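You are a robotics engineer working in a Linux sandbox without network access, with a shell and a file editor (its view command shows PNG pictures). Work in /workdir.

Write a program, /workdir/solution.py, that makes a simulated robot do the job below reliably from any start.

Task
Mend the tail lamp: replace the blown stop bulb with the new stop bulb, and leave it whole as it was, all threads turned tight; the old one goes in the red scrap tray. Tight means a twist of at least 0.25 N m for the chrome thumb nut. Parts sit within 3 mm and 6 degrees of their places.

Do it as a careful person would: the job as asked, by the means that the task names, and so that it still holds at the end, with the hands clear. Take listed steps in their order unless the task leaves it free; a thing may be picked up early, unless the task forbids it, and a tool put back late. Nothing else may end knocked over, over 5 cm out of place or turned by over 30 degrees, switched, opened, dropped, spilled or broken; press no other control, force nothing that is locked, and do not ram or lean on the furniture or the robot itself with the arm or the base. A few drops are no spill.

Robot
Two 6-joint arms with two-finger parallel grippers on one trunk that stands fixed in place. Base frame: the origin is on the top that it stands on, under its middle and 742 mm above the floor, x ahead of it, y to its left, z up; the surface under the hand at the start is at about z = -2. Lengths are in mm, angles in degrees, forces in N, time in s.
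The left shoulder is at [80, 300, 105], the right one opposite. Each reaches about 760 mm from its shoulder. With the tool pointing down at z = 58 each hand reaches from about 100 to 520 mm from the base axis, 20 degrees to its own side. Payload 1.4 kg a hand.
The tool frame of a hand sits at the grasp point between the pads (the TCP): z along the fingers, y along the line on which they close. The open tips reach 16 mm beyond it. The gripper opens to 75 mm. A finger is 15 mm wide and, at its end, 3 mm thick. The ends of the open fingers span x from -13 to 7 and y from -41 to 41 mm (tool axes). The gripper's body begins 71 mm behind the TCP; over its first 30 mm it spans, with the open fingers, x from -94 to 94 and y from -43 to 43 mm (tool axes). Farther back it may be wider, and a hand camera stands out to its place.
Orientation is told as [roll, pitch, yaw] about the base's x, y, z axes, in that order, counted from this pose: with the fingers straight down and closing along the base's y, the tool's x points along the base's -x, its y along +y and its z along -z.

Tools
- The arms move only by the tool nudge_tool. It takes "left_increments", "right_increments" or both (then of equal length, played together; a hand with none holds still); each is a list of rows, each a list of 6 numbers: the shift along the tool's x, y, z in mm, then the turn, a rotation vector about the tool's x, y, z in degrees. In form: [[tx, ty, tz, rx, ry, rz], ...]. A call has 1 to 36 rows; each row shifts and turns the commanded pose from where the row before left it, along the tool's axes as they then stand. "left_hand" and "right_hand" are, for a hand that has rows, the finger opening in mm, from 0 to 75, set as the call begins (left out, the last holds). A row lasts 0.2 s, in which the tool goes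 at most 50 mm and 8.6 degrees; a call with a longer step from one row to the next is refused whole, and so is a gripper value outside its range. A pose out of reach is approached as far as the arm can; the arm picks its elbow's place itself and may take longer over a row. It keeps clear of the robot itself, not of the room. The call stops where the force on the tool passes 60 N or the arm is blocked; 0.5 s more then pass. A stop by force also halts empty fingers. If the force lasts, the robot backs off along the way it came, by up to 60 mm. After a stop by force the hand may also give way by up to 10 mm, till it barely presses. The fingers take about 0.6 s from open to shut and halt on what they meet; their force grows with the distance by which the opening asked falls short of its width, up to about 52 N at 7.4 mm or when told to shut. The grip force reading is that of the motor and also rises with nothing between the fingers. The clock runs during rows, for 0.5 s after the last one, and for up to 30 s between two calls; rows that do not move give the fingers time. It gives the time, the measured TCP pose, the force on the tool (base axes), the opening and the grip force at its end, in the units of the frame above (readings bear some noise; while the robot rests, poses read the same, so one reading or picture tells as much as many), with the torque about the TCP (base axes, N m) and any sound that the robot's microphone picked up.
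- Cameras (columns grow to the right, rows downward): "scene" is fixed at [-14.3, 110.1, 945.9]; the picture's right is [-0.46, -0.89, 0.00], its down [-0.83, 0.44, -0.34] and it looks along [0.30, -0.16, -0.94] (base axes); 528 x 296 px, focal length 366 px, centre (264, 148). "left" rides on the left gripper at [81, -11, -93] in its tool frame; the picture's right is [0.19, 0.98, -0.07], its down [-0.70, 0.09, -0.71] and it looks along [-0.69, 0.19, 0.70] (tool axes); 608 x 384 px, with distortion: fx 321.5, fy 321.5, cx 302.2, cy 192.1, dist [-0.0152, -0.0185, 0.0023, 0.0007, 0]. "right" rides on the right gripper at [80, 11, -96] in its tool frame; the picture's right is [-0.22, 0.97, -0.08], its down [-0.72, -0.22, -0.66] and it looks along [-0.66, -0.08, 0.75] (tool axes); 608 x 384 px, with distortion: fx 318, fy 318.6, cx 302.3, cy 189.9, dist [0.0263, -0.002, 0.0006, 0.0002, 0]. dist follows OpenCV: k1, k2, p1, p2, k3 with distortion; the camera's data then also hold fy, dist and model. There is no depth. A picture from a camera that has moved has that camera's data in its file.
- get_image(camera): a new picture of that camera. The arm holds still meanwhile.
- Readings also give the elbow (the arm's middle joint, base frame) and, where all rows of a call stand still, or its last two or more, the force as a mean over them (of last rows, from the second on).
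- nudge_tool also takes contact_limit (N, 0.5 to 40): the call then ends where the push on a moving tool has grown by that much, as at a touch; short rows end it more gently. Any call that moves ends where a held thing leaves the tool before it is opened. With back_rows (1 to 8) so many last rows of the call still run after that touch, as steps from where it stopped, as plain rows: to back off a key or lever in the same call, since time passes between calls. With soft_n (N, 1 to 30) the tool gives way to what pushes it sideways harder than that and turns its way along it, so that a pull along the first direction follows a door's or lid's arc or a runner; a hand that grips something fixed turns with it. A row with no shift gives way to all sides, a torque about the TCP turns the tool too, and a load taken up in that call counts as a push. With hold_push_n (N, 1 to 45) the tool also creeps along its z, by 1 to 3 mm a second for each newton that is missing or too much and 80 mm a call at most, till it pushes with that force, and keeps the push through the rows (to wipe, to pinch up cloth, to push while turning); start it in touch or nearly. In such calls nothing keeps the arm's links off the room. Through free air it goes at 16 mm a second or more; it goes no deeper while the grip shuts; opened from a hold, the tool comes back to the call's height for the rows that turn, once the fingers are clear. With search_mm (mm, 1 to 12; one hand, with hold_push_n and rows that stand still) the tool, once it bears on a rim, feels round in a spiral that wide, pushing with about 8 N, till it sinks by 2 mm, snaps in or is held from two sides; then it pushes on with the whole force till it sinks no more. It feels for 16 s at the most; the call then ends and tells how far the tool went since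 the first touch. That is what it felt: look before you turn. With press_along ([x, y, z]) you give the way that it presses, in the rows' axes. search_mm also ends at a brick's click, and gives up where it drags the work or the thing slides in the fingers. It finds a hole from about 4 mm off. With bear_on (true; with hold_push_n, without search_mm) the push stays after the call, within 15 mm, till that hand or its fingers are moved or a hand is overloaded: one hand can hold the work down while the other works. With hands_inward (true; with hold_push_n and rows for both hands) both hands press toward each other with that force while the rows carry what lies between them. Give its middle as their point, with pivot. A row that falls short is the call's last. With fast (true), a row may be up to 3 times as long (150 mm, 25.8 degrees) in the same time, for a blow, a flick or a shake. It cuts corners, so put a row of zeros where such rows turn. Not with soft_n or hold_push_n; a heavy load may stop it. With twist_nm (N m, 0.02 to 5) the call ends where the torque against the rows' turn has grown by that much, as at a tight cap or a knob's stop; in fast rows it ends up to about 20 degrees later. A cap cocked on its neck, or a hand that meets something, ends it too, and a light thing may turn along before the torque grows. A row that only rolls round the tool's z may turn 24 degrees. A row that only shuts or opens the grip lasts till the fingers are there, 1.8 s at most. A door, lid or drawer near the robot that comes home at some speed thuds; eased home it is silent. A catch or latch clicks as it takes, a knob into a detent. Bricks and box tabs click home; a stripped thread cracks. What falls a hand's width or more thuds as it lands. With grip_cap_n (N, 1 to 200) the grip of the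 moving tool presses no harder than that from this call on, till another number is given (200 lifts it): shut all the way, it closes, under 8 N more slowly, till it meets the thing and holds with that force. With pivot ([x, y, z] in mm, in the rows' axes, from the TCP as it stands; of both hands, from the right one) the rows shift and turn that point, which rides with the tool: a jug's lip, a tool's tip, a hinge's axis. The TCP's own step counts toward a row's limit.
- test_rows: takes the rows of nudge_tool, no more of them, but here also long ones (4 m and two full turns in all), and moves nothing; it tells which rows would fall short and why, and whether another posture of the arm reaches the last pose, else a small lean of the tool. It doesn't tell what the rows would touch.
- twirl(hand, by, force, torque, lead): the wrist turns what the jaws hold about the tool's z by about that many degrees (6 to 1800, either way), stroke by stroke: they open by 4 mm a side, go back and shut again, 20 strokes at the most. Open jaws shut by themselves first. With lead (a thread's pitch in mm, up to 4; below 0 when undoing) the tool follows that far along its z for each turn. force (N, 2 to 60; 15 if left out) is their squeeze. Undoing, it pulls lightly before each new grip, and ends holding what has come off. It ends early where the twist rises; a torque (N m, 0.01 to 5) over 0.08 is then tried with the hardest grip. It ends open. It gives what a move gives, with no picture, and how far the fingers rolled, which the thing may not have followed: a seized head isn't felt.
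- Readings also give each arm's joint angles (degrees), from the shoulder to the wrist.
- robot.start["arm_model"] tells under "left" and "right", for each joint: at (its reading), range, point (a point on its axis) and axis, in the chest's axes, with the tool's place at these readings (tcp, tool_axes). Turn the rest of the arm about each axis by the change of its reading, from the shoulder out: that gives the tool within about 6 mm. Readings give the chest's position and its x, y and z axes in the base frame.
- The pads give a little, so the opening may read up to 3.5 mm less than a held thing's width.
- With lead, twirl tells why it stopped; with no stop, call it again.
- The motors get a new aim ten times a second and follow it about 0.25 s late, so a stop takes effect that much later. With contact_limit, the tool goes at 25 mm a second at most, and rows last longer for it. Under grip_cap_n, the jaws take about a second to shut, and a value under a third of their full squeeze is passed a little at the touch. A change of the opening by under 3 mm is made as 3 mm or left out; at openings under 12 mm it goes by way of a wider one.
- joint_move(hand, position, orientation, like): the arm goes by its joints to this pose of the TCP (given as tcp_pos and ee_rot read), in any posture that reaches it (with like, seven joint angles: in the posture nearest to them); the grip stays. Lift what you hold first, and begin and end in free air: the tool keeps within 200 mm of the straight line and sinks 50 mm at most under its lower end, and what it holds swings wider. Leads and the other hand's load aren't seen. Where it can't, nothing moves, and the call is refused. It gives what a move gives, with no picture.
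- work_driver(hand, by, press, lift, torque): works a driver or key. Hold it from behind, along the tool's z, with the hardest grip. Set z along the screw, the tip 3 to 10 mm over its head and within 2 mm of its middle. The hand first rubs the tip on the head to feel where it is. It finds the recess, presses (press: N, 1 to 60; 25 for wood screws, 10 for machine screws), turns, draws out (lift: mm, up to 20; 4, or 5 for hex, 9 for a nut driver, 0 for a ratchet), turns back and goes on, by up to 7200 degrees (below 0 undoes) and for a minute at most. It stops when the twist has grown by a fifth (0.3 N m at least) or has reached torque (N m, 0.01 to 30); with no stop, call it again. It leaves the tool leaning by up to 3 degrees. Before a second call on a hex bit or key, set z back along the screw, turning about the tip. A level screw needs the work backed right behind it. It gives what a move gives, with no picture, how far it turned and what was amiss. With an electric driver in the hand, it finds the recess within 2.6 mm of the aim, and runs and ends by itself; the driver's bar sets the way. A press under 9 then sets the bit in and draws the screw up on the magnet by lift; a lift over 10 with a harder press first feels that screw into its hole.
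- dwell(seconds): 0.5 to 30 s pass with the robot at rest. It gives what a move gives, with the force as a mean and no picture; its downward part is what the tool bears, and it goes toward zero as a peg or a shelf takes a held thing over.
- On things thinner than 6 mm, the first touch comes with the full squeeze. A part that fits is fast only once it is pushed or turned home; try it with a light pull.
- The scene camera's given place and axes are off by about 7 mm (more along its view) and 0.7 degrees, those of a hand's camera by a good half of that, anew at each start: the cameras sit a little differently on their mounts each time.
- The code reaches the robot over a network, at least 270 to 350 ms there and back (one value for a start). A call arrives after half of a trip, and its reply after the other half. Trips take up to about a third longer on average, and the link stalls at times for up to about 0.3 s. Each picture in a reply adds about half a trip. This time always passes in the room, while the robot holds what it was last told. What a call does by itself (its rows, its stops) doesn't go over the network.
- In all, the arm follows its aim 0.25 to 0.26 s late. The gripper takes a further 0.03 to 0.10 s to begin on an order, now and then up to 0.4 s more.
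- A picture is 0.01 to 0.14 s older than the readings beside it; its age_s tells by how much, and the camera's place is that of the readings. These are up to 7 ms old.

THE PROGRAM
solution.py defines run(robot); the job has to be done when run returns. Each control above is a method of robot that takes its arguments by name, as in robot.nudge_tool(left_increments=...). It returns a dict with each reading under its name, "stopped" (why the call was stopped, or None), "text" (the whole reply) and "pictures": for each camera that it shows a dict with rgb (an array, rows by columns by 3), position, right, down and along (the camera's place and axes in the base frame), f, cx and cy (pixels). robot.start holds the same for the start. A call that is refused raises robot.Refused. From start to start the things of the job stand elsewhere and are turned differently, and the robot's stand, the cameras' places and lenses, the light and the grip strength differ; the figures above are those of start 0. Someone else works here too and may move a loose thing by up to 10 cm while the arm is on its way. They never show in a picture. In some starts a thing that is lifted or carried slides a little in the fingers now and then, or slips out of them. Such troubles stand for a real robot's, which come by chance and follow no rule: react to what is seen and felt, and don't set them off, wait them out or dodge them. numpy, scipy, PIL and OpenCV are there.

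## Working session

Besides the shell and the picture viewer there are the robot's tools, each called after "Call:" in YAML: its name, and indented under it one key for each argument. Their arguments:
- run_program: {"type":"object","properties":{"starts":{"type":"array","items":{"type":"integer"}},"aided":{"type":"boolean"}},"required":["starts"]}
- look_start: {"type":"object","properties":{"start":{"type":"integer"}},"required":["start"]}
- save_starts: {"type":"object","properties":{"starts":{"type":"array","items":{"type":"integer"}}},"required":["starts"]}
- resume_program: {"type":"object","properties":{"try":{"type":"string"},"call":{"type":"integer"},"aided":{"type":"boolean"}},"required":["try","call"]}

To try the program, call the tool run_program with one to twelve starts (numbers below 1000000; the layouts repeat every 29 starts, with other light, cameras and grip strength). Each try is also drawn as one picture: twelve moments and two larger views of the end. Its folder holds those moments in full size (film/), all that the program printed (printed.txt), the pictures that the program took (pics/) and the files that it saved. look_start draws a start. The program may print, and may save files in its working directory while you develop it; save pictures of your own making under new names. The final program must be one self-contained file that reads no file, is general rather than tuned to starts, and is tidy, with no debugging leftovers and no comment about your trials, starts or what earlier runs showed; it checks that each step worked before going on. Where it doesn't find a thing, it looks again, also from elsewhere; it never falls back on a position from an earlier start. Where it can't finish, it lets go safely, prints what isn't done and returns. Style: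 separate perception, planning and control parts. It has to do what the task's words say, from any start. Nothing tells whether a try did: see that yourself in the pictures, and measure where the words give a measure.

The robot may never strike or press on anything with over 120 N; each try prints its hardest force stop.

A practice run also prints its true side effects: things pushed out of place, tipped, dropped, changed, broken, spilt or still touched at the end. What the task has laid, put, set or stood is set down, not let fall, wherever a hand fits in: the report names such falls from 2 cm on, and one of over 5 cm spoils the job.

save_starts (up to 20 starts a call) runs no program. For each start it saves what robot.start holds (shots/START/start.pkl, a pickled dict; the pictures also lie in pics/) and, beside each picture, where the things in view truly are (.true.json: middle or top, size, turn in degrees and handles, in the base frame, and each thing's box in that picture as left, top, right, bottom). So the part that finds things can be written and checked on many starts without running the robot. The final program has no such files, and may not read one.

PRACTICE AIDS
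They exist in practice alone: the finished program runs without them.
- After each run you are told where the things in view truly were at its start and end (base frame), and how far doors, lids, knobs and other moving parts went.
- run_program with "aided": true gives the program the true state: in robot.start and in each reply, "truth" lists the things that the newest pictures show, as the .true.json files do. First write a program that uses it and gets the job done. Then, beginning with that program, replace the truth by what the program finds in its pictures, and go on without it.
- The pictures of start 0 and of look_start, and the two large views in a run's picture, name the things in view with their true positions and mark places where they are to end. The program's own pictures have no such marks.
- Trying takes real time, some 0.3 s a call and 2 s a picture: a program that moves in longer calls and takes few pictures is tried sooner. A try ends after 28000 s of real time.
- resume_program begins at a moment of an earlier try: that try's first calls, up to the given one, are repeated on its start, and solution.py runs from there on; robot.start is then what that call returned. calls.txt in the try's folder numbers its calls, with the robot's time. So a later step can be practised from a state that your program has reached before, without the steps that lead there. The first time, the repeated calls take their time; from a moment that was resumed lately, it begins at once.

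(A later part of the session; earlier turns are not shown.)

```bash
cd /workdir && cat src/10_* src/20_* src/30_*
```

```text
import contextlib
import functools
import itertools
from collections import namedtuple

import cv2
import numpy as np
from scipy import ndimage
from scipy.spatial import ConvexHull
from scipy.spatial.transform import Rotation


# ======================================================================
# Geometry: poses are 4 x 4 matrices, lengths in mm, angles in degrees
# ======================================================================

X, Y, Z = np.eye(3)


def pose(axes=np.eye(3), origin=(0, 0, 0)):
    result = np.eye(4)
    result[:3, :3] = axes
    result[:3, 3] = origin
    return result


def shift(x=0.0, y=0.0, z=0.0):
    return pose(origin=(x, y, z))


def cross_matrix(v):
    return np.array([[0, -v[2], v[1]], [v[2], 0, -v[0]], [-v[1], v[0], 0]])


def turn(axis, angle):
    k, a = cross_matrix(axis), np.radians(angle)
    return pose(np.eye(3) + np.sin(a) * k + (1 - np.cos(a)) * k @ k)


def inverse(p):
    return pose(p[:3, :3].T, -p[:3, :3].T @ p[:3, 3])


def apply(p, points):
    return np.asarray(points, float) @ p[:3, :3].T + p[:3, 3]


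def unit(v):
    return v / np.maximum(np.linalg.norm(v, axis=-1, keepdims=True), 1e-12)


def from_step(step):
    """The pose made of a shift step[:3] and a rotation vector step[3:]."""
    spin = np.asarray(step[3:], float)
    result = turn(unit(spin), np.linalg.norm(spin))
    result[:3, 3] = step[:3]
    return result


def step_between(a, b):
    """The shift and rotation vector, in the axes of pose a, that lead to pose b."""
    m = inverse(a) @ b
    return np.r_[m[:3, 3], Rotation.from_matrix(m[:3, :3]).as_rotvec(degrees=True)]


def heading(v):
    return np.degrees(np.arctan2(v[1], v[0]))


def wrap(angle, period=360.0):
    return (angle + period / 2) % period - period / 2


def angle_between(a, b):
    return np.degrees(np.arccos(np.clip(unit(a) @ unit(b), -1, 1)))


def flat_pose(x, y, z, yaw):
    return shift(x, y, z) @ turn(Z, yaw)


def raised(p, height):
    return shift(z=height) @ p


def distance(a, b):
    """How far two poses are apart, seen from above."""
    return np.linalg.norm(a[:2, 3] - b[:2, 3])


def ramp(value, low, high):
    return np.clip((value - low) / (high - low), 0, 1)


def lattice(xs, ys, zs):
    return np.array(list(itertools.product(xs, ys, zs)), float)


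def distance_to_rod(points, a, b, radius):
    along = ((points - a) @ (b - a) / ((b - a) @ (b - a))).clip(0, 1)
    return np.linalg.norm(points - a - along[..., None] * (b - a), axis=-1) - radius


def spread_about(frame, sigmas):
    """The spread of a thing's pose if it may shift and turn so much in a frame given in its own axes."""
    carry = np.kron(np.eye(2), frame[:3, :3])
    carry[:3, 3:] = np.radians(cross_matrix(frame[:3, 3]) @ frame[:3, :3])
    return carry * sigmas


# ======================================================================
# Perception: shapes, and how they are fitted to the edges in a picture
# ======================================================================

class Shape:
    """Convex solids and drawn lines; tells which edges are seen from where.

    Each edge holds its two ends and the normals of the faces beside it.
    """

    def __init__(self, edges=np.zeros((0, 4, 3)), sharp=np.zeros(0, bool), solids=()):
        self.edges, self.sharp, self.solids = edges, sharp, list(solids)

    @classmethod
    def solid(cls, *corners, crease=50):
        points = np.vstack(corners).astype(float)
        hull = ConvexHull(points)
        normals = hull.equations[:, :3]
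        edges = np.array([[*points[np.delete(hull.simplices[i], k)], normals[i], normals[j]]
                          for i, beside in enumerate(hull.neighbors) for k, j in enumerate(beside)
                          if j > i and normals[i] @ normals[j] < 0.99999])
        sharp = (edges[:, 2] * edges[:, 3]).sum(1) < np.cos(np.radians(crease))
        return cls(edges, sharp, [np.unique(hull.equations.round(5), axis=0)])

    @classmethod
    def line(cls, points, facing=Z, closed=True):
        points = np.asarray(points, float)
        pairs = zip(points, np.roll(points, -1, axis=0)) if closed else zip(points, points[1:])
        edges = np.array([[a, b, facing, facing] for a, b in pairs])
        return cls(edges, np.ones(len(edges), bool))

    def __add__(self, other):
        return Shape(np.vstack([self.edges, other.edges]), np.r_[self.sharp, other.sharp],
                     self.solids + other.solids)

    def blank(self):
        """The same bulk, hiding what is behind it, without edges of its own."""
        return Shape(solids=self.solids)

    def at(self, place):
        edges = self.edges @ place[:3, :3].T
        edges[:, :2] += place[:3, 3]
        return Shape(edges, self.sharp, [planes @ inverse(place) for planes in self.solids])

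    def sized(self, factor):
        return Shape(self.edges * [[factor], [factor], [1], [1]], self.sharp,
                     [planes * [1, 1, 1, factor] for planes in self.solids])

    def hides(self, points, eye, slack=0.15):
        hidden = np.zeros(len(points), bool)
        for planes in self.solids:
            start = points @ planes[:, :3].T + planes[:, 3] + slack
            slope = planes[:, :3] @ eye + planes[:, 3] + slack - start
            crossing = -start / np.where(np.abs(slope) < 1e-9, 1e-9, slope)
            enter = np.where(slope <= -1e-9, crossing, 0).max(1).clip(0, None)
            leave = np.where(slope > -1e-9, crossing, 1).min(1).clip(None, 1)
            hidden |= enter < leave
        return hidden

    def contour(self, eye):
        """The ends of the edges that show as outline or crease, hidden or not."""
        front = ((eye - self.edges[:, :1]) * self.edges[:, 2:]).sum(2) > 0
        return self.edges[(front[:, 0] != front[:, 1]) | (front.all(1) & self.sharp), :2]

    def outline(self, eye, spacing=0.011):
        """Visible points on the contour, about spacing radians apart, and their tangents."""
        ends = self.contour(eye)
        rays = unit(ends - eye)
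        spans = np.linalg.norm(rays[:, 0] - rays[:, 1], axis=1)
        marks = np.arange(spacing / 2, spans.sum(), spacing)
        total = np.cumsum(spans)
        index = np.minimum(np.searchsorted(total, marks), len(spans) - 1)
        along = ends[index, 1] - ends[index, 0]
        points = ends[index, 1] - along * ((total[index] - marks) / spans[index])[:, None]
        seen = ~self.hides(points, eye)
        return points[seen], unit(along[seen])


class Picture:
    """One camera picture: its optics, its colours and its edges."""

    DIRECTIONS = 12

    def __init__(self, data):
        self.rgb = np.ascontiguousarray(data["rgb"]).astype(np.float32)
        self.size = np.array(self.rgb.shape[1::-1])
        self.focal = np.array([data["f"], data.get("fy", data["f"])], float)
        self.centre = np.array([data["cx"], data["cy"]], float) - 0.5
        self.dist = np.array(data.get("dist", np.zeros(5)), float)
        u, _, vt = np.linalg.svd(np.array([data["right"], data["down"], data["along"]]).T)
        self.stated = pose(u @ vt, data["position"])
        self.tone = cv2.GaussianBlur(np.log(self.rgb + 30), (0, 0), 0.7)
        self.slopes = [cv2.Scharr(self.tone, -1, *order, scale=1 / 32) for order in ((1, 0), (0, 1))]
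        self.grain = float(min(np.median(np.linalg.norm(s, axis=2)) for s in self.slopes))
        self._nearness = None

    def project(self, points):
        """Pixels of points given in the camera's axes."""
        flat = (points[..., :2] / np.maximum(points[..., 2:], 1)).clip(-1.6, 1.6)
        x, y = flat[..., 0], flat[..., 1]
        k1, k2, p1, p2, k3 = self.dist
        r2 = np.minimum(x * x + y * y, 2.6)
        gain = 1 + r2 * (k1 + r2 * (k2 + r2 * k3))
        bent = np.stack([x * gain + 2 * p1 * x * y + p2 * (r2 + 2 * x * x),
                         y * gain + 2 * p2 * x * y + p1 * (r2 + 2 * y * y)], -1)
        return bent * self.focal + self.centre

    def rays(self, pixels):
        """Unit rays, in the camera's axes, through pixels."""
        bent = (np.asarray(pixels, float).reshape(-1, 1, 2) - self.centre) / self.focal
        flat = cv2.undistortPoints(bent, np.eye(3), self.dist)[:, 0]
        return unit(np.c_[flat, np.ones(len(flat))])

    def shows(self, points, border=3):
        pixels = self.project(points)
        return ((pixels > border) & (pixels < self.size - 1 - border)).all(-1) & (points[..., 2] > 15)

    @staticmethod
    def sample(image, pixels):
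        grid = np.atleast_3d(pixels.T).T if pixels.ndim < 3 else pixels
        values = cv2.remap(image, np.ascontiguousarray(grid, np.float32), None, cv2.INTER_LINEAR,
                           borderMode=cv2.BORDER_REPLICATE)
        return values.reshape(pixels.shape[:-1] + image.shape[2:])

    def clarity(self, strength):
        """From 0 for an edge lost in the grain to 1 for a plain one."""
        excess = np.maximum(strength - 1.3 * self.grain, 0)
        return excess / (excess + self.grain + 0.006)

    def nearness(self):
        """For a wide and a narrow reach and each direction: how near a clear edge is."""
        if self._nearness is None:
            wide, narrow = [], []
            dx, dy = np.meshgrid(np.arange(-4, 5), np.arange(-4, 5))
            for a in np.arange(self.DIRECTIONS) * np.pi / self.DIRECTIONS:
                c, s = float(np.cos(a)), float(np.sin(a))
                kernel = np.exp(-(dx * c + dy * s) ** 2 / 0.5 - (dy * c - dx * s) ** 2 / 7).astype(np.float32)
                gx, gy = (cv2.filter2D(slope, -1, kernel / kernel.sum()) for slope in self.slopes)
                across = np.sqrt(np.square(gx * c + gy * s) @ np.ones(3, np.float32))
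                along = np.sqrt(np.square(gy * c - gx * s) @ np.ones(3, np.float32))
                beside = [cv2.warpAffine(across, np.float32([[1, 0, k * c], [0, 1, k * s]]), tuple(self.size))
                          for k in (-1, 1)]
                near = self.clarity(across) * ((across >= np.maximum(*beside)) & (across > 2.2 * along))
                narrow.append(cv2.GaussianBlur(cv2.dilate(near, np.ones((3, 3))), (0, 0), 0.9))
                for _ in range(6):
                    near = np.maximum(near, 0.8 * cv2.dilate(near, np.ones((3, 3))))
                wide.append(near)
            self._nearness = np.array([wide, narrow], np.float16)
        return self._nearness

    def edges_across(self, pixels, normals, reach):
        """Offset along each normal to the likeliest edge within reach, and its clarity."""
        steps = np.arange(-reach - 0.5, reach + 0.75, 0.5)
        tangents = normals @ [[0, 1], [-1, 0]]
        line = pixels[:, None] + steps[:, None] * normals[:, None]
        gx, gy = (sum(self.sample(slope, line + k * tangents[:, None]) for k in (-1.4, 0, 1.4)) / 3
                  for slope in self.slopes)
        across, along = (np.linalg.norm(gx * v[:, 0, None, None] + gy * v[:, 1, None, None], axis=2)
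                         for v in (normals, tangents))
        across = cv2.GaussianBlur(across, (3, 1), 0)
        before, here, after = across[:, :-2], across[:, 1:-1], across[:, 2:]
        clarity = self.clarity(here) * ((here > before) & (here >= after) & (here > 1.5 * along[:, 1:-1]))
        offsets = steps[1:-1] + (0.25 * (after - before) / np.maximum(2 * here - before - after, 1e-9)).clip(-1, 1)
        best = np.arange(len(pixels)), (clarity * np.exp(-(offsets / reach) ** 2)).argmax(1)
        return offsets[best], clarity[best]


class Trace:
    """A shape's visible outline in a picture, and how it moves with the shape's pose."""

    def __init__(self, picture, shape, place, screen):
        points, tangents = shape.outline(inverse(place)[:3, 3])
        seen = apply(place, points)
        keep = picture.shows(seen) & ~screen.hides(seen, np.zeros(3))
        self.points, tangents, seen = points[keep], tangents[keep], seen[keep]
        self.pixels = picture.project(seen)
        by_axis = np.stack([picture.project(seen + 0.01 * axis) - self.pixels for axis in place[:3, :3].T], 2) * 100
        self.normals = unit(np.einsum("nij,nj->ni", by_axis, tangents)) @ [[0, 1], [-1, 0]]
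        self.motion = np.concatenate([by_axis, np.radians(np.cross(self.points[:, None], by_axis))], 2)


class Fit:
    """The pose of a shape in the camera's axes that lays its outline on the picture's edges.

    The pose is guess @ from_step(spread @ u), where u has unit variance beforehand.
    screen is what else, in the camera's axes, may hide the shape.
    """

    EDGE_SIGMA = 0.8

    def __init__(self, picture, shape, guess, spread, screen=Shape(), tries=4):
        self.picture, self.shape, self.guess, self.spread, self.screen = picture, shape, guess, spread, screen
        self.place, self.merit, self.match, self.count, self.strain = guess, -np.inf, 0.0, 0, 0.0
        self.information = np.zeros((6, 6))
        for seed in self._seeds(tries):
            self._refine(seed)

    @property
    def sure(self):
        return self.merit > 0.37

    @property
    def plain(self):
        return self.merit > 0.46

    def _seeds(self, tries):
        """Rough poses from a random search that narrows round by round."""
        trace = Trace(self.picture, self.shape, self.guess, self.screen)
        count = len(trace.pixels)
        if count < 8:
            return []
        seeds = [np.zeros(self.spread.shape[1])]
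        some = slice(None, None, 1 + count // 220)
        pixels, motion = trace.pixels[some], trace.motion[some] @ self.spread
        metric = np.einsum("nij,nik->jk", motion, motion) / len(pixels)
        if np.trace(metric) < 1.5 ** 2 or not tries:
            return seeds
        angles = np.arctan2(trace.normals[some, 1], trace.normals[some, 0])
        direction = np.round(angles * Picture.DIRECTIONS / np.pi).astype(int) % Picture.DIRECTIONS
        rng = np.random.default_rng(0)
        best = np.array(seeds)
        for level, reach, keep in ((0, 1e3, 60), (0, 4, 40), (0, 2.5, 30), (1, 1.5, 16), (1, 0.8, tries)):
            scatter = np.linalg.cholesky(np.linalg.inv(metric / reach ** 2 + np.eye(len(metric)) / 1.5))
            trials = np.vstack([best, np.repeat(best, 4000 // len(best), axis=0)])
            trials[len(best):] += rng.normal(size=trials[len(best):].shape) @ scatter.T
            moved = pixels + (trials @ motion.reshape(-1, len(metric)).T).reshape(len(trials), -1, 2)
            moved = (moved + 0.5).astype(int).clip(0, self.picture.size - 1)
            scores = self.picture.nearness()[level][direction, moved[..., 1], moved[..., 0]].mean(1, dtype=float)
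            scores -= 0.003 * (trials ** 2).sum(1)
            best = []
            while len(best) < keep and scores.max() > -np.inf:
                best.append(trials[scores.argmax()])
                apart = trials - best[-1]
                scores[((apart @ metric) * apart).sum(1) < 2.0 ** 2] = -np.inf
            best = np.array(best)
        return seeds + list(best)

    def _refine(self, u):
        for reach in (3.5, 3, 2.5, 2, 2, 1.5, 1.5, 1.5):
< truncated lines 350-466 >
...]

    def outline(self):
        shape = block(125.2, 23.95, 40, self.PLATE_TOP, 14.5) + Shape.line(ring(16.95, self.PLATE_TOP, self.SOCKET_X))
        foot = Shape.line(oblong(19.55, 54.55, 3.2)) + block(13, 21, 0, 45).blank()
        foot += Shape.line(ring(5, 7.5, y=41.7)) + Shape.line(ring(5, 7.5, y=-41.7))
        stud = Shape.line(ring(11.1, 52.5)) + lathed((2.5, 52.5), (2.5, 72.3), (2, 73), crease=100)
        rib = Shape.solid(oblong(3.1, 16.8, self.PLATE_TOP), oblong(3.1, 16.8, 55.7), crease=100)
        for end in (1, -1):
            shape += foot.at(shift(end * 89.65)) + stud.at(shift(end * self.STUD_X))
            shape += rib.at(shift(self.SOCKET_X + end * 30.1))
        return shape


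class Loose(Thing):
    """A thing that is searched for. Its frame lies in the middle of its underside.

    INSIDE are points within it, and AROUND points beside which the bench shows.
    It looks alike in WAYS turns about z, and is tried in steps of YAW_STEP, which finds it to within DOUBT.
    """

    WAYS, YAW_STEP, DOUBT = 2, 6, (4, 4, 2.2, 0.5, 0.5, 8)
    fallen = False

    def guises(self, guess):
        """The shapes and poses that it may have where something like it shows."""
        return [(self.shape, guess)]

    def colour(self, view):
        """An image that is one where its colour shows."""
        return 1 - view.coloured(355, 12, 0.55)

    def likeness(self, view, place, offsets):
        """From 0 to 1: whether marks of its own show at that pose, moved by each of the offsets."""
        return 1.0

    def lying(self):
        """Its pose at rest on the point of the bench under it."""
        return np.eye(4)

    def steadied(self, spread):
        """That spread without any turn about its axis, if it is round."""
        return spread * np.c_[[1, 1, 1, 1, 1, self.WAYS == 2]]

    def alike(self, place):
        return [place @ turn(Z, 360 * k / self.WAYS) for k in range(self.WAYS)]


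class Tray(Loose):
    FLOOR, STANDOFF, DOUBT = 4.0, 45.0, (10, 10, 2.2, 0.6, 0.6, 12)
    BOXES = [((-60, -49, 0), (60, 49, FLOOR)), ((-60, -49, 0), (-47, 49, 28)), ((47, -49, 0), (60, 49, 28)),
             ((-60, -49, 0), (60, -37, 28)), ((-60, 37, 0), (60, 49, 28))]
    INSIDE = lattice([0, -48, -24, 24, 48], [0, -40, 40], [22, 2])
    AROUND = np.vstack([lattice([-84, 84], [-25, 0, 25], [12]), lattice([-36, -12, 12, 36], [-73, 73], [12])])

    def guises(self, guess):
        return [(block(x, y, 0, 25.5, 2) + Shape.line(oblong(x - 3, y - 3, 25.5)), guess @ turn(Z, yaw))
                for x, y, yaw in itertools.product((51.5, 54, 56.5, 59), (43, 45, 47), (0, 90))]

    def holds_bulb(self, view):
        """Whether the blackened glass of the blown bulb shows as a dark disc against its red."""
        middles = apply(self.pose, lattice(range(-45, 46, 3), range(-33, 34, 3), [15]))[:, None]
        middles = middles[view.read(view.uncovered(Shape()), middles[:, 0]) > 0.9]
        disc, rim = (view.read(view.picture.rgb[..., 0], middles + points @ view.camera[:3, :3].T)
                     for points in (np.vstack([ring(7, corners=12), ring(3.5, corners=6)]), ring(17)))
        return any((rim > 1.45 * np.sort(disc)[:, -4:-3]).mean(1) > 0.52)

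    def colour(self, view):
        """Red, with the label and what lies in it painted over."""
        reach = 5 if view.name == "scene" else 21
        return cv2.morphologyEx(view.coloured(0, 20, 0.27), cv2.MORPH_CLOSE, np.ones((reach, reach)))


class Part(Loose):
    """A piece of the lamp.

    The fingers take it across WIDTH with the force SQUEEZE, GRIP_HEIGHT above its underside, after
    opening by ROOM more. RISE above its seat it is clear of the lamp; ENTRY above it, it meets
    what holds it in place; LANDING above it, it comes to rest when it is put on.
    It may lie off by SLACK in the fingers and by PLAY in its seat. To go in, its tip and its
    ends, SPAN from the tip, have to be lined up to within PRECISION. Once it has fallen, it may
    also lie turned over by one of the TUMBLES.
    """

    ROOM, LANDING, SPAN, PRECISION, TUMBLES = 16.0, 0.0, 0.0, 0.35, []
    tip = np.zeros(3)

    def __init__(self, name, housing, x, seated=True):
        self.housing, self.x, self.seated = housing, x, seated
        super().__init__(name, self.seat if seated else None)

    @property
    def size(self):
        return self.housing.size

    @property
    def seat(self):
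        return self.housing.pose @ shift(self.x * self.size, 0, self.SEAT_HEIGHT * self.size)

    @property
    def height(self):
        """How far it is above its seat."""
        return self.pose[2, 3] - self.seat[2, 3]

    @property
    def width(self):
        return self.WIDTH * self.size

    @property
    def opening(self):
        return min(self.width + self.ROOM, 75.0)

    @property
    def middle(self):
        return (self.boxes[:, 0].min(0) + self.boxes[:, 1].max(0)) / 2

    def about_middle(self, rotation):
        return shift(*self.middle) @ rotation @ shift(*-self.middle)

    def lowest(self, place):
        return apply(place, self.shape.edges[:, :2])[..., 2].min()

    def resting(self, rotation):
        """Its pose when it is turned so and touches the bench, with its middle over the origin."""
        return shift(*-apply(rotation, self.middle)[:2], -self.lowest(rotation)) @ rotation

    @property
    def perched(self):
        """Whether it lies on something other than the bench."""
        return self.lowest(self.pose) > 12 or 8 < angle_between(self.pose[:3, 2], Z) < 55

    def guises(self, guess):
        base = flat_pose(*apply(guess, self.middle)[:2], 0, heading(guess[:3, 0]))
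        return super().guises(guess) + [(self.shape, base @ self.resting(turn(Z, yaw) @ turn(*tumble)))
                                        for tumble in self.TUMBLES * self.fallen for yaw in range(0, 360, 20)]

    def mishaps(self, count):
        """Random poses in which it may have come to lie on the lamp, below where it was."""
        rng, lamp = np.random.default_rng(0), self.housing.pose
        last = inverse(lamp) @ self.pose
        for spread in np.linspace(0, 1.5, count):
            rest = turn(*self.TUMBLES[rng.integers(len(self.TUMBLES))]) if self.TUMBLES and rng.random() < 0.5 \
                else pose(self.lying()[:3, :3])
            yaw = heading(last[:3, 0]) + (spread * rng.normal(0, 1400 / self.SPAN) if self.SPAN else rng.uniform(0, 360))
            tilt = from_step(rng.normal(size=6) * spread * [0, 0, 0, 14, 14, 0])
            x, y = np.clip(apply(last, self.middle)[:2] + spread * rng.normal(0, [25, 16]), [-135, -32], [135, 32])
            level = rng.choice([55, 55, 55, 87]) * self.size - self.SPAN * abs((tilt @ turn(Z, yaw))[2, 0]) * 0.7
            yield lamp @ shift(x, y, level) @ self.resting(tilt @ turn(Z, yaw) @ rest)

    def odd_grasps(self):
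        return [shift(*self.middle) @ turn(Y, pitch) @ shift(z=12) @ FINGERS_DOWN for pitch in range(45, 316, 15)]

    def grasps(self):
        """Poses of the tool in its frame, each with a cost and whether it can be seated so."""
        grasps = [(shift(z=self.GRIP_HEIGHT - 10 + abs(pitch) / 10) @ turn(Y, pitch) @ shift(z=10) @ FINGERS_DOWN,
                   abs(pitch) / 4, True) for pitch in (0, -10, 10, -20, 20, -30)]
        return grasps + [(grasp, 8, False) for grasp in self.odd_grasps() if self.pose[2, 2] < 0.85]


class Nut(Part):
    BOXES = [((-11.5, -11.5, 0), (11.5, 11.5, 14.9))]
    INSIDE = np.vstack([[0, 0, 8], ring(8.5, 14.9, corners=10), ring(6, 6, corners=6)])
    AROUND = ring(24, 7.5, corners=16)
    WAYS, YAW_STEP, TUMBLES = 12, 360, [(Y, 180), (Y, 90)]
    WIDTH, SQUEEZE, GRIP_HEIGHT, ROOM = 24.8, 30.0, 19.5, 14.0
    SEAT_HEIGHT, RISE, ENTRY, LANDING, PITCH = 61.7, 30.0, 10.9, 5.5, 0.9
    SLACK, PLAY = (1.2, 0.5, 1.2, 0.7, 2, 0.1), (0.5, 0.5, 2.5, 0.7, 0.7, 0)

    def outline(self):
        bore = Shape.line(ring(3.2, 14.9)) + Shape.line(ring(3.2), -Z)
        return lathed((12.15, 4), (12.15, 14.9)) + lathed((8, 0), (8, 4)) + bore


class Surround(Part):
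    BOXES = [((-129, -29, 0), (-77, 29, 9)), ((77, -29, 0), (129, 29, 9)),
             ((-77, -29, 0), (77, -23, 9)), ((-77, 23, 0), (77, 29, 9))]
    INSIDE = np.vstack([lattice([100, 86, 120, -86, -100, -120], [0, -17, 17], [9]),
                        lattice([-60, -20, 20, 60], [-26, 26], [5])])
    AROUND = np.vstack([lattice([-65, -40, 0, 40, 65], [-10, 10], [5]), lattice([-143, 143], [-12, 12], [5]),
                        lattice([-110, -60, 0, 60, 110], [-41, 41], [5])])
    YAW_STEP, STANDOFF, DOUBT = 3, 30.0, (4, 4, 2.2, 0.5, 0.5, 3)
    WIDTH, SQUEEZE, GRIP_HEIGHT = 57.7, 40.0, 17.5
    SEAT_HEIGHT, RISE, ENTRY, SPAN = 52.7, 46.0, 19.5, Housing.STUD_X
    SLACK, PLAY = (1.5, 0.5, 1.2, 0.7, 1.5, 0.7), (0.7, 0.7, 3, 1, 1, 0.4)

    def outline(self):
        holes = [Shape.line(ring(3.6, 9, end * Housing.STUD_X)) for end in (1, -1)]
        return sum(holes, block(130, 28.85, 0, 9, 20) + Shape.line(oblong(77.45, 23.4, 9)))


class Lens(Part):
    BOXES = [((-38, -24, 0), (38, 24, 37.45))]
    INSIDE = lattice([0, -29, 29], [0, -16, 16], [18, 4, 33])
    AROUND = np.vstack([lattice([-62, 62], [-15, 0, 15], [18]), lattice([-28, -10, 10, 28], [-48, 48], [18])])
    TUMBLES = [(Y, 180), (Y, 94), (X, 97)]
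    WIDTH, SQUEEZE, GRIP_HEIGHT, ROOM = 45.0, 20.0, 26.0, 20.0
    SEAT_HEIGHT, RISE, ENTRY, SPAN, PRECISION = 49.6, 44.0, 6.0, 36.0, 0.5
    SLACK, PLAY = (1.5, 0.5, 1.2, 1, 2, 1), (1.5, 1.5, 2.5, 2.5, 2.5, 2)

    def outline(self):
        dome = Shape.solid(oblong(36.5, 23.35, 0, 7.1), oblong(36, 21.9, 32.7, 7.1), oblong(32.9, 19, 37.45, 5.1),
                           crease=100)
        flange = oblong(38.6, 25.9, 0.7, 2.7)
        return dome + Shape.line(flange) + Shape.line(flange, -Z)

    @property
    def on_side(self):
        return abs(self.pose[2, 1]) > 0.75

    @property
    def width(self):
        return 38 * self.size if self.on_side else super().width

    def odd_grasps(self):
        across = self.about_middle(turn(X, 90 * self.on_side))
        return [across @ grasp for grasp in super().odd_grasps()]

    def colour(self, view):
        return view.coloured(0, 20, 0.36)


class Bulb(Part):
    """Its frame lies in the middle of its glass, z away from its cap."""

    GLASS, CAP, LENGTH, LYING_TILT = 11.9, 7.47, 32.65, 81.0
    BOXES = [((-10, -10, -14), (10, 10, 10)), ((-7, -7, -LENGTH), (7, 7, -14))]
    INSIDE = np.vstack([lattice([0], [0, -6, 6], [0, -6, 6]), lattice([0], [-3, 3], [-15, -19, -23, -26, -28])])
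    AROUND = np.vstack([lattice([0], [-22, 22], [-8, 3]), lattice([0], [-16, 16], [-30, -21, 16]),
                        lattice([0], [-6, 6], [-42, 22])])
    WAYS, YAW_STEP = 24, 10
    WIDTH, SQUEEZE, ROOM = 23.8, 24.0, 13.0
    SEAT_HEIGHT, RISE, ENTRY, LANDING, PRECISION = 66.2, 34.0, 16.1, 3.5, 0.45
    SLACK, PLAY = (1.2, 0.5, 1.2, 4, 4, 4), (1, 1, 4, 3, 3, 0)

    def outline(self):
        angles = np.radians(np.arange(-15, 90, 15))
        dome = zip(self.GLASS * np.cos(angles), 12.3 * np.sin(angles))
        profiles = [[(7.8, -15.15), (8.8, -11.5), (10.58, -8), *dome], [(7.8, -15.15), (9.26, -15.85), (9.26, -17.2)],
                    [(self.CAP, -17.2), (self.CAP, -31.7), (5.07, -self.LENGTH)]]
        return sum((lathed(*profile, crease=100) for profile in profiles), Shape())

    @property
    def tip(self):
        return -self.LENGTH * self.size * Z

    def likeness(self, view, place, offsets):
        """Its brass cap is warmer in colour than its glass."""
        glass, cap = (view.read(view.tint.sum(2), offsets[:, None] + apply(place, lattice([0], ys, zs)))
                      for ys, zs in (((-6, 0, 6), (-6, 0, 6)), ((-4, 0, 4), (-25, -29))))
        return ramp(np.median(cap, axis=1) - np.percentile(glass, 75, axis=1), -0.1, 0.2)

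    def lying(self):
        return shift(z=self.GLASS * self.size) @ turn(Y, self.LYING_TILT)

    def settings(self):
        """Poses in which it can be let go over a point, each with a cost."""
        leaning = [(shift(z=self.size * (self.LENGTH * np.cos(a) + self.CAP * np.sin(a))) @ turn(Y, np.degrees(a)),
                    8 - 6 * a) for a in np.radians([45, 32, 20])]
        return [(self.lying(), 0.0)] + leaning

    def alike(self, place):
        if place[2, 2] > 0.9:
            return super().alike(place)
        return [flat_pose(*place[:3, 3], heading(place[:3, 2])) @ turn(Y, angle_between(place[:3, 2], Z))]

    def grasps(self):
        """From above, or slanting so that a lying bulb can be stood up, or askew to get at it in a corner."""
        grasps = [(turn(Z, flip) @ turn(Y, pitch) @ shift(z=5.5) @ FINGERS_DOWN, abs(pitch) / 4, True)
                  for pitch in (0, -12, -24) for flip in (0, 180)]
        for slant, roll, skew, flip in itertools.product((48, 53, 58, 68, 81, 96, 111), (0, 15, -15), (0, 20, -20),
                                                         (0, 180)):
            grasp = turn(Z, roll) @ turn(Y, -slant) @ turn(Z, flip + skew) @ shift(z=7 + abs(roll) / 6)
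            seats = slant < 60 and not (roll or skew or flip)
            cost = abs(slant - 53) / 20 if seats else abs(slant - 81) / 30 + abs(roll) / 5 + abs(skew) / 10
            grasps.append((grasp @ FINGERS_DOWN, 12 + cost, seats))
        return grasps


class NewBulb(Bulb):
    ELBOW_ROOM = 25.0

    def likeness(self, view, place, offsets):
        """Its glass is also paler than the bench."""
        middles = (offsets + place[:3, 3])[:, None]
        glass, bench = (np.median(view.read(view.pallor, middles + ring(radius, corners=8)), axis=1) for radius in (5, 24))
        return super().likeness(view, place, offsets) * ramp(glass / (bench + 1), 1.3, 1.8)


class Lamp:
    """The housing and all its parts."""

    def __init__(self, place):
        housing = self.housing = Housing("lamp", place)
        self.nuts = [Nut("nut at the red end", housing, Housing.STUD_X),
                     Nut("nut at the amber end", housing, -Housing.STUD_X)]
        self.surround = Surround("surround", housing, 0)
        self.lens = Lens("red lens", housing, Housing.SOCKET_X)
        self.amber_lens = Lens("amber lens", housing, -Housing.SOCKET_X)
        self.old_bulb = Bulb("blown bulb", housing, Housing.SOCKET_X)
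        self.new_bulb = NewBulb("new bulb", housing, Housing.SOCKET_X, seated=False)
        self.parts = self.nuts + [self.surround, self.lens, self.amber_lens, self.old_bulb, self.new_bulb]

    def shape(self):
        """The housing with what is seated on it, in its own frame."""
        back = inverse(self.housing.pose)
        return sum((part.shape.at(back @ part.pose) for part in self.parts if part.seated), self.housing.shape)

    def resize(self, size):
        offsets = {part: inverse(part.seat) @ part.pose for part in self.parts if part.seated}
        self.housing.size = size
        for part, offset in offsets.items():
            part.pose = part.seat @ offset
```

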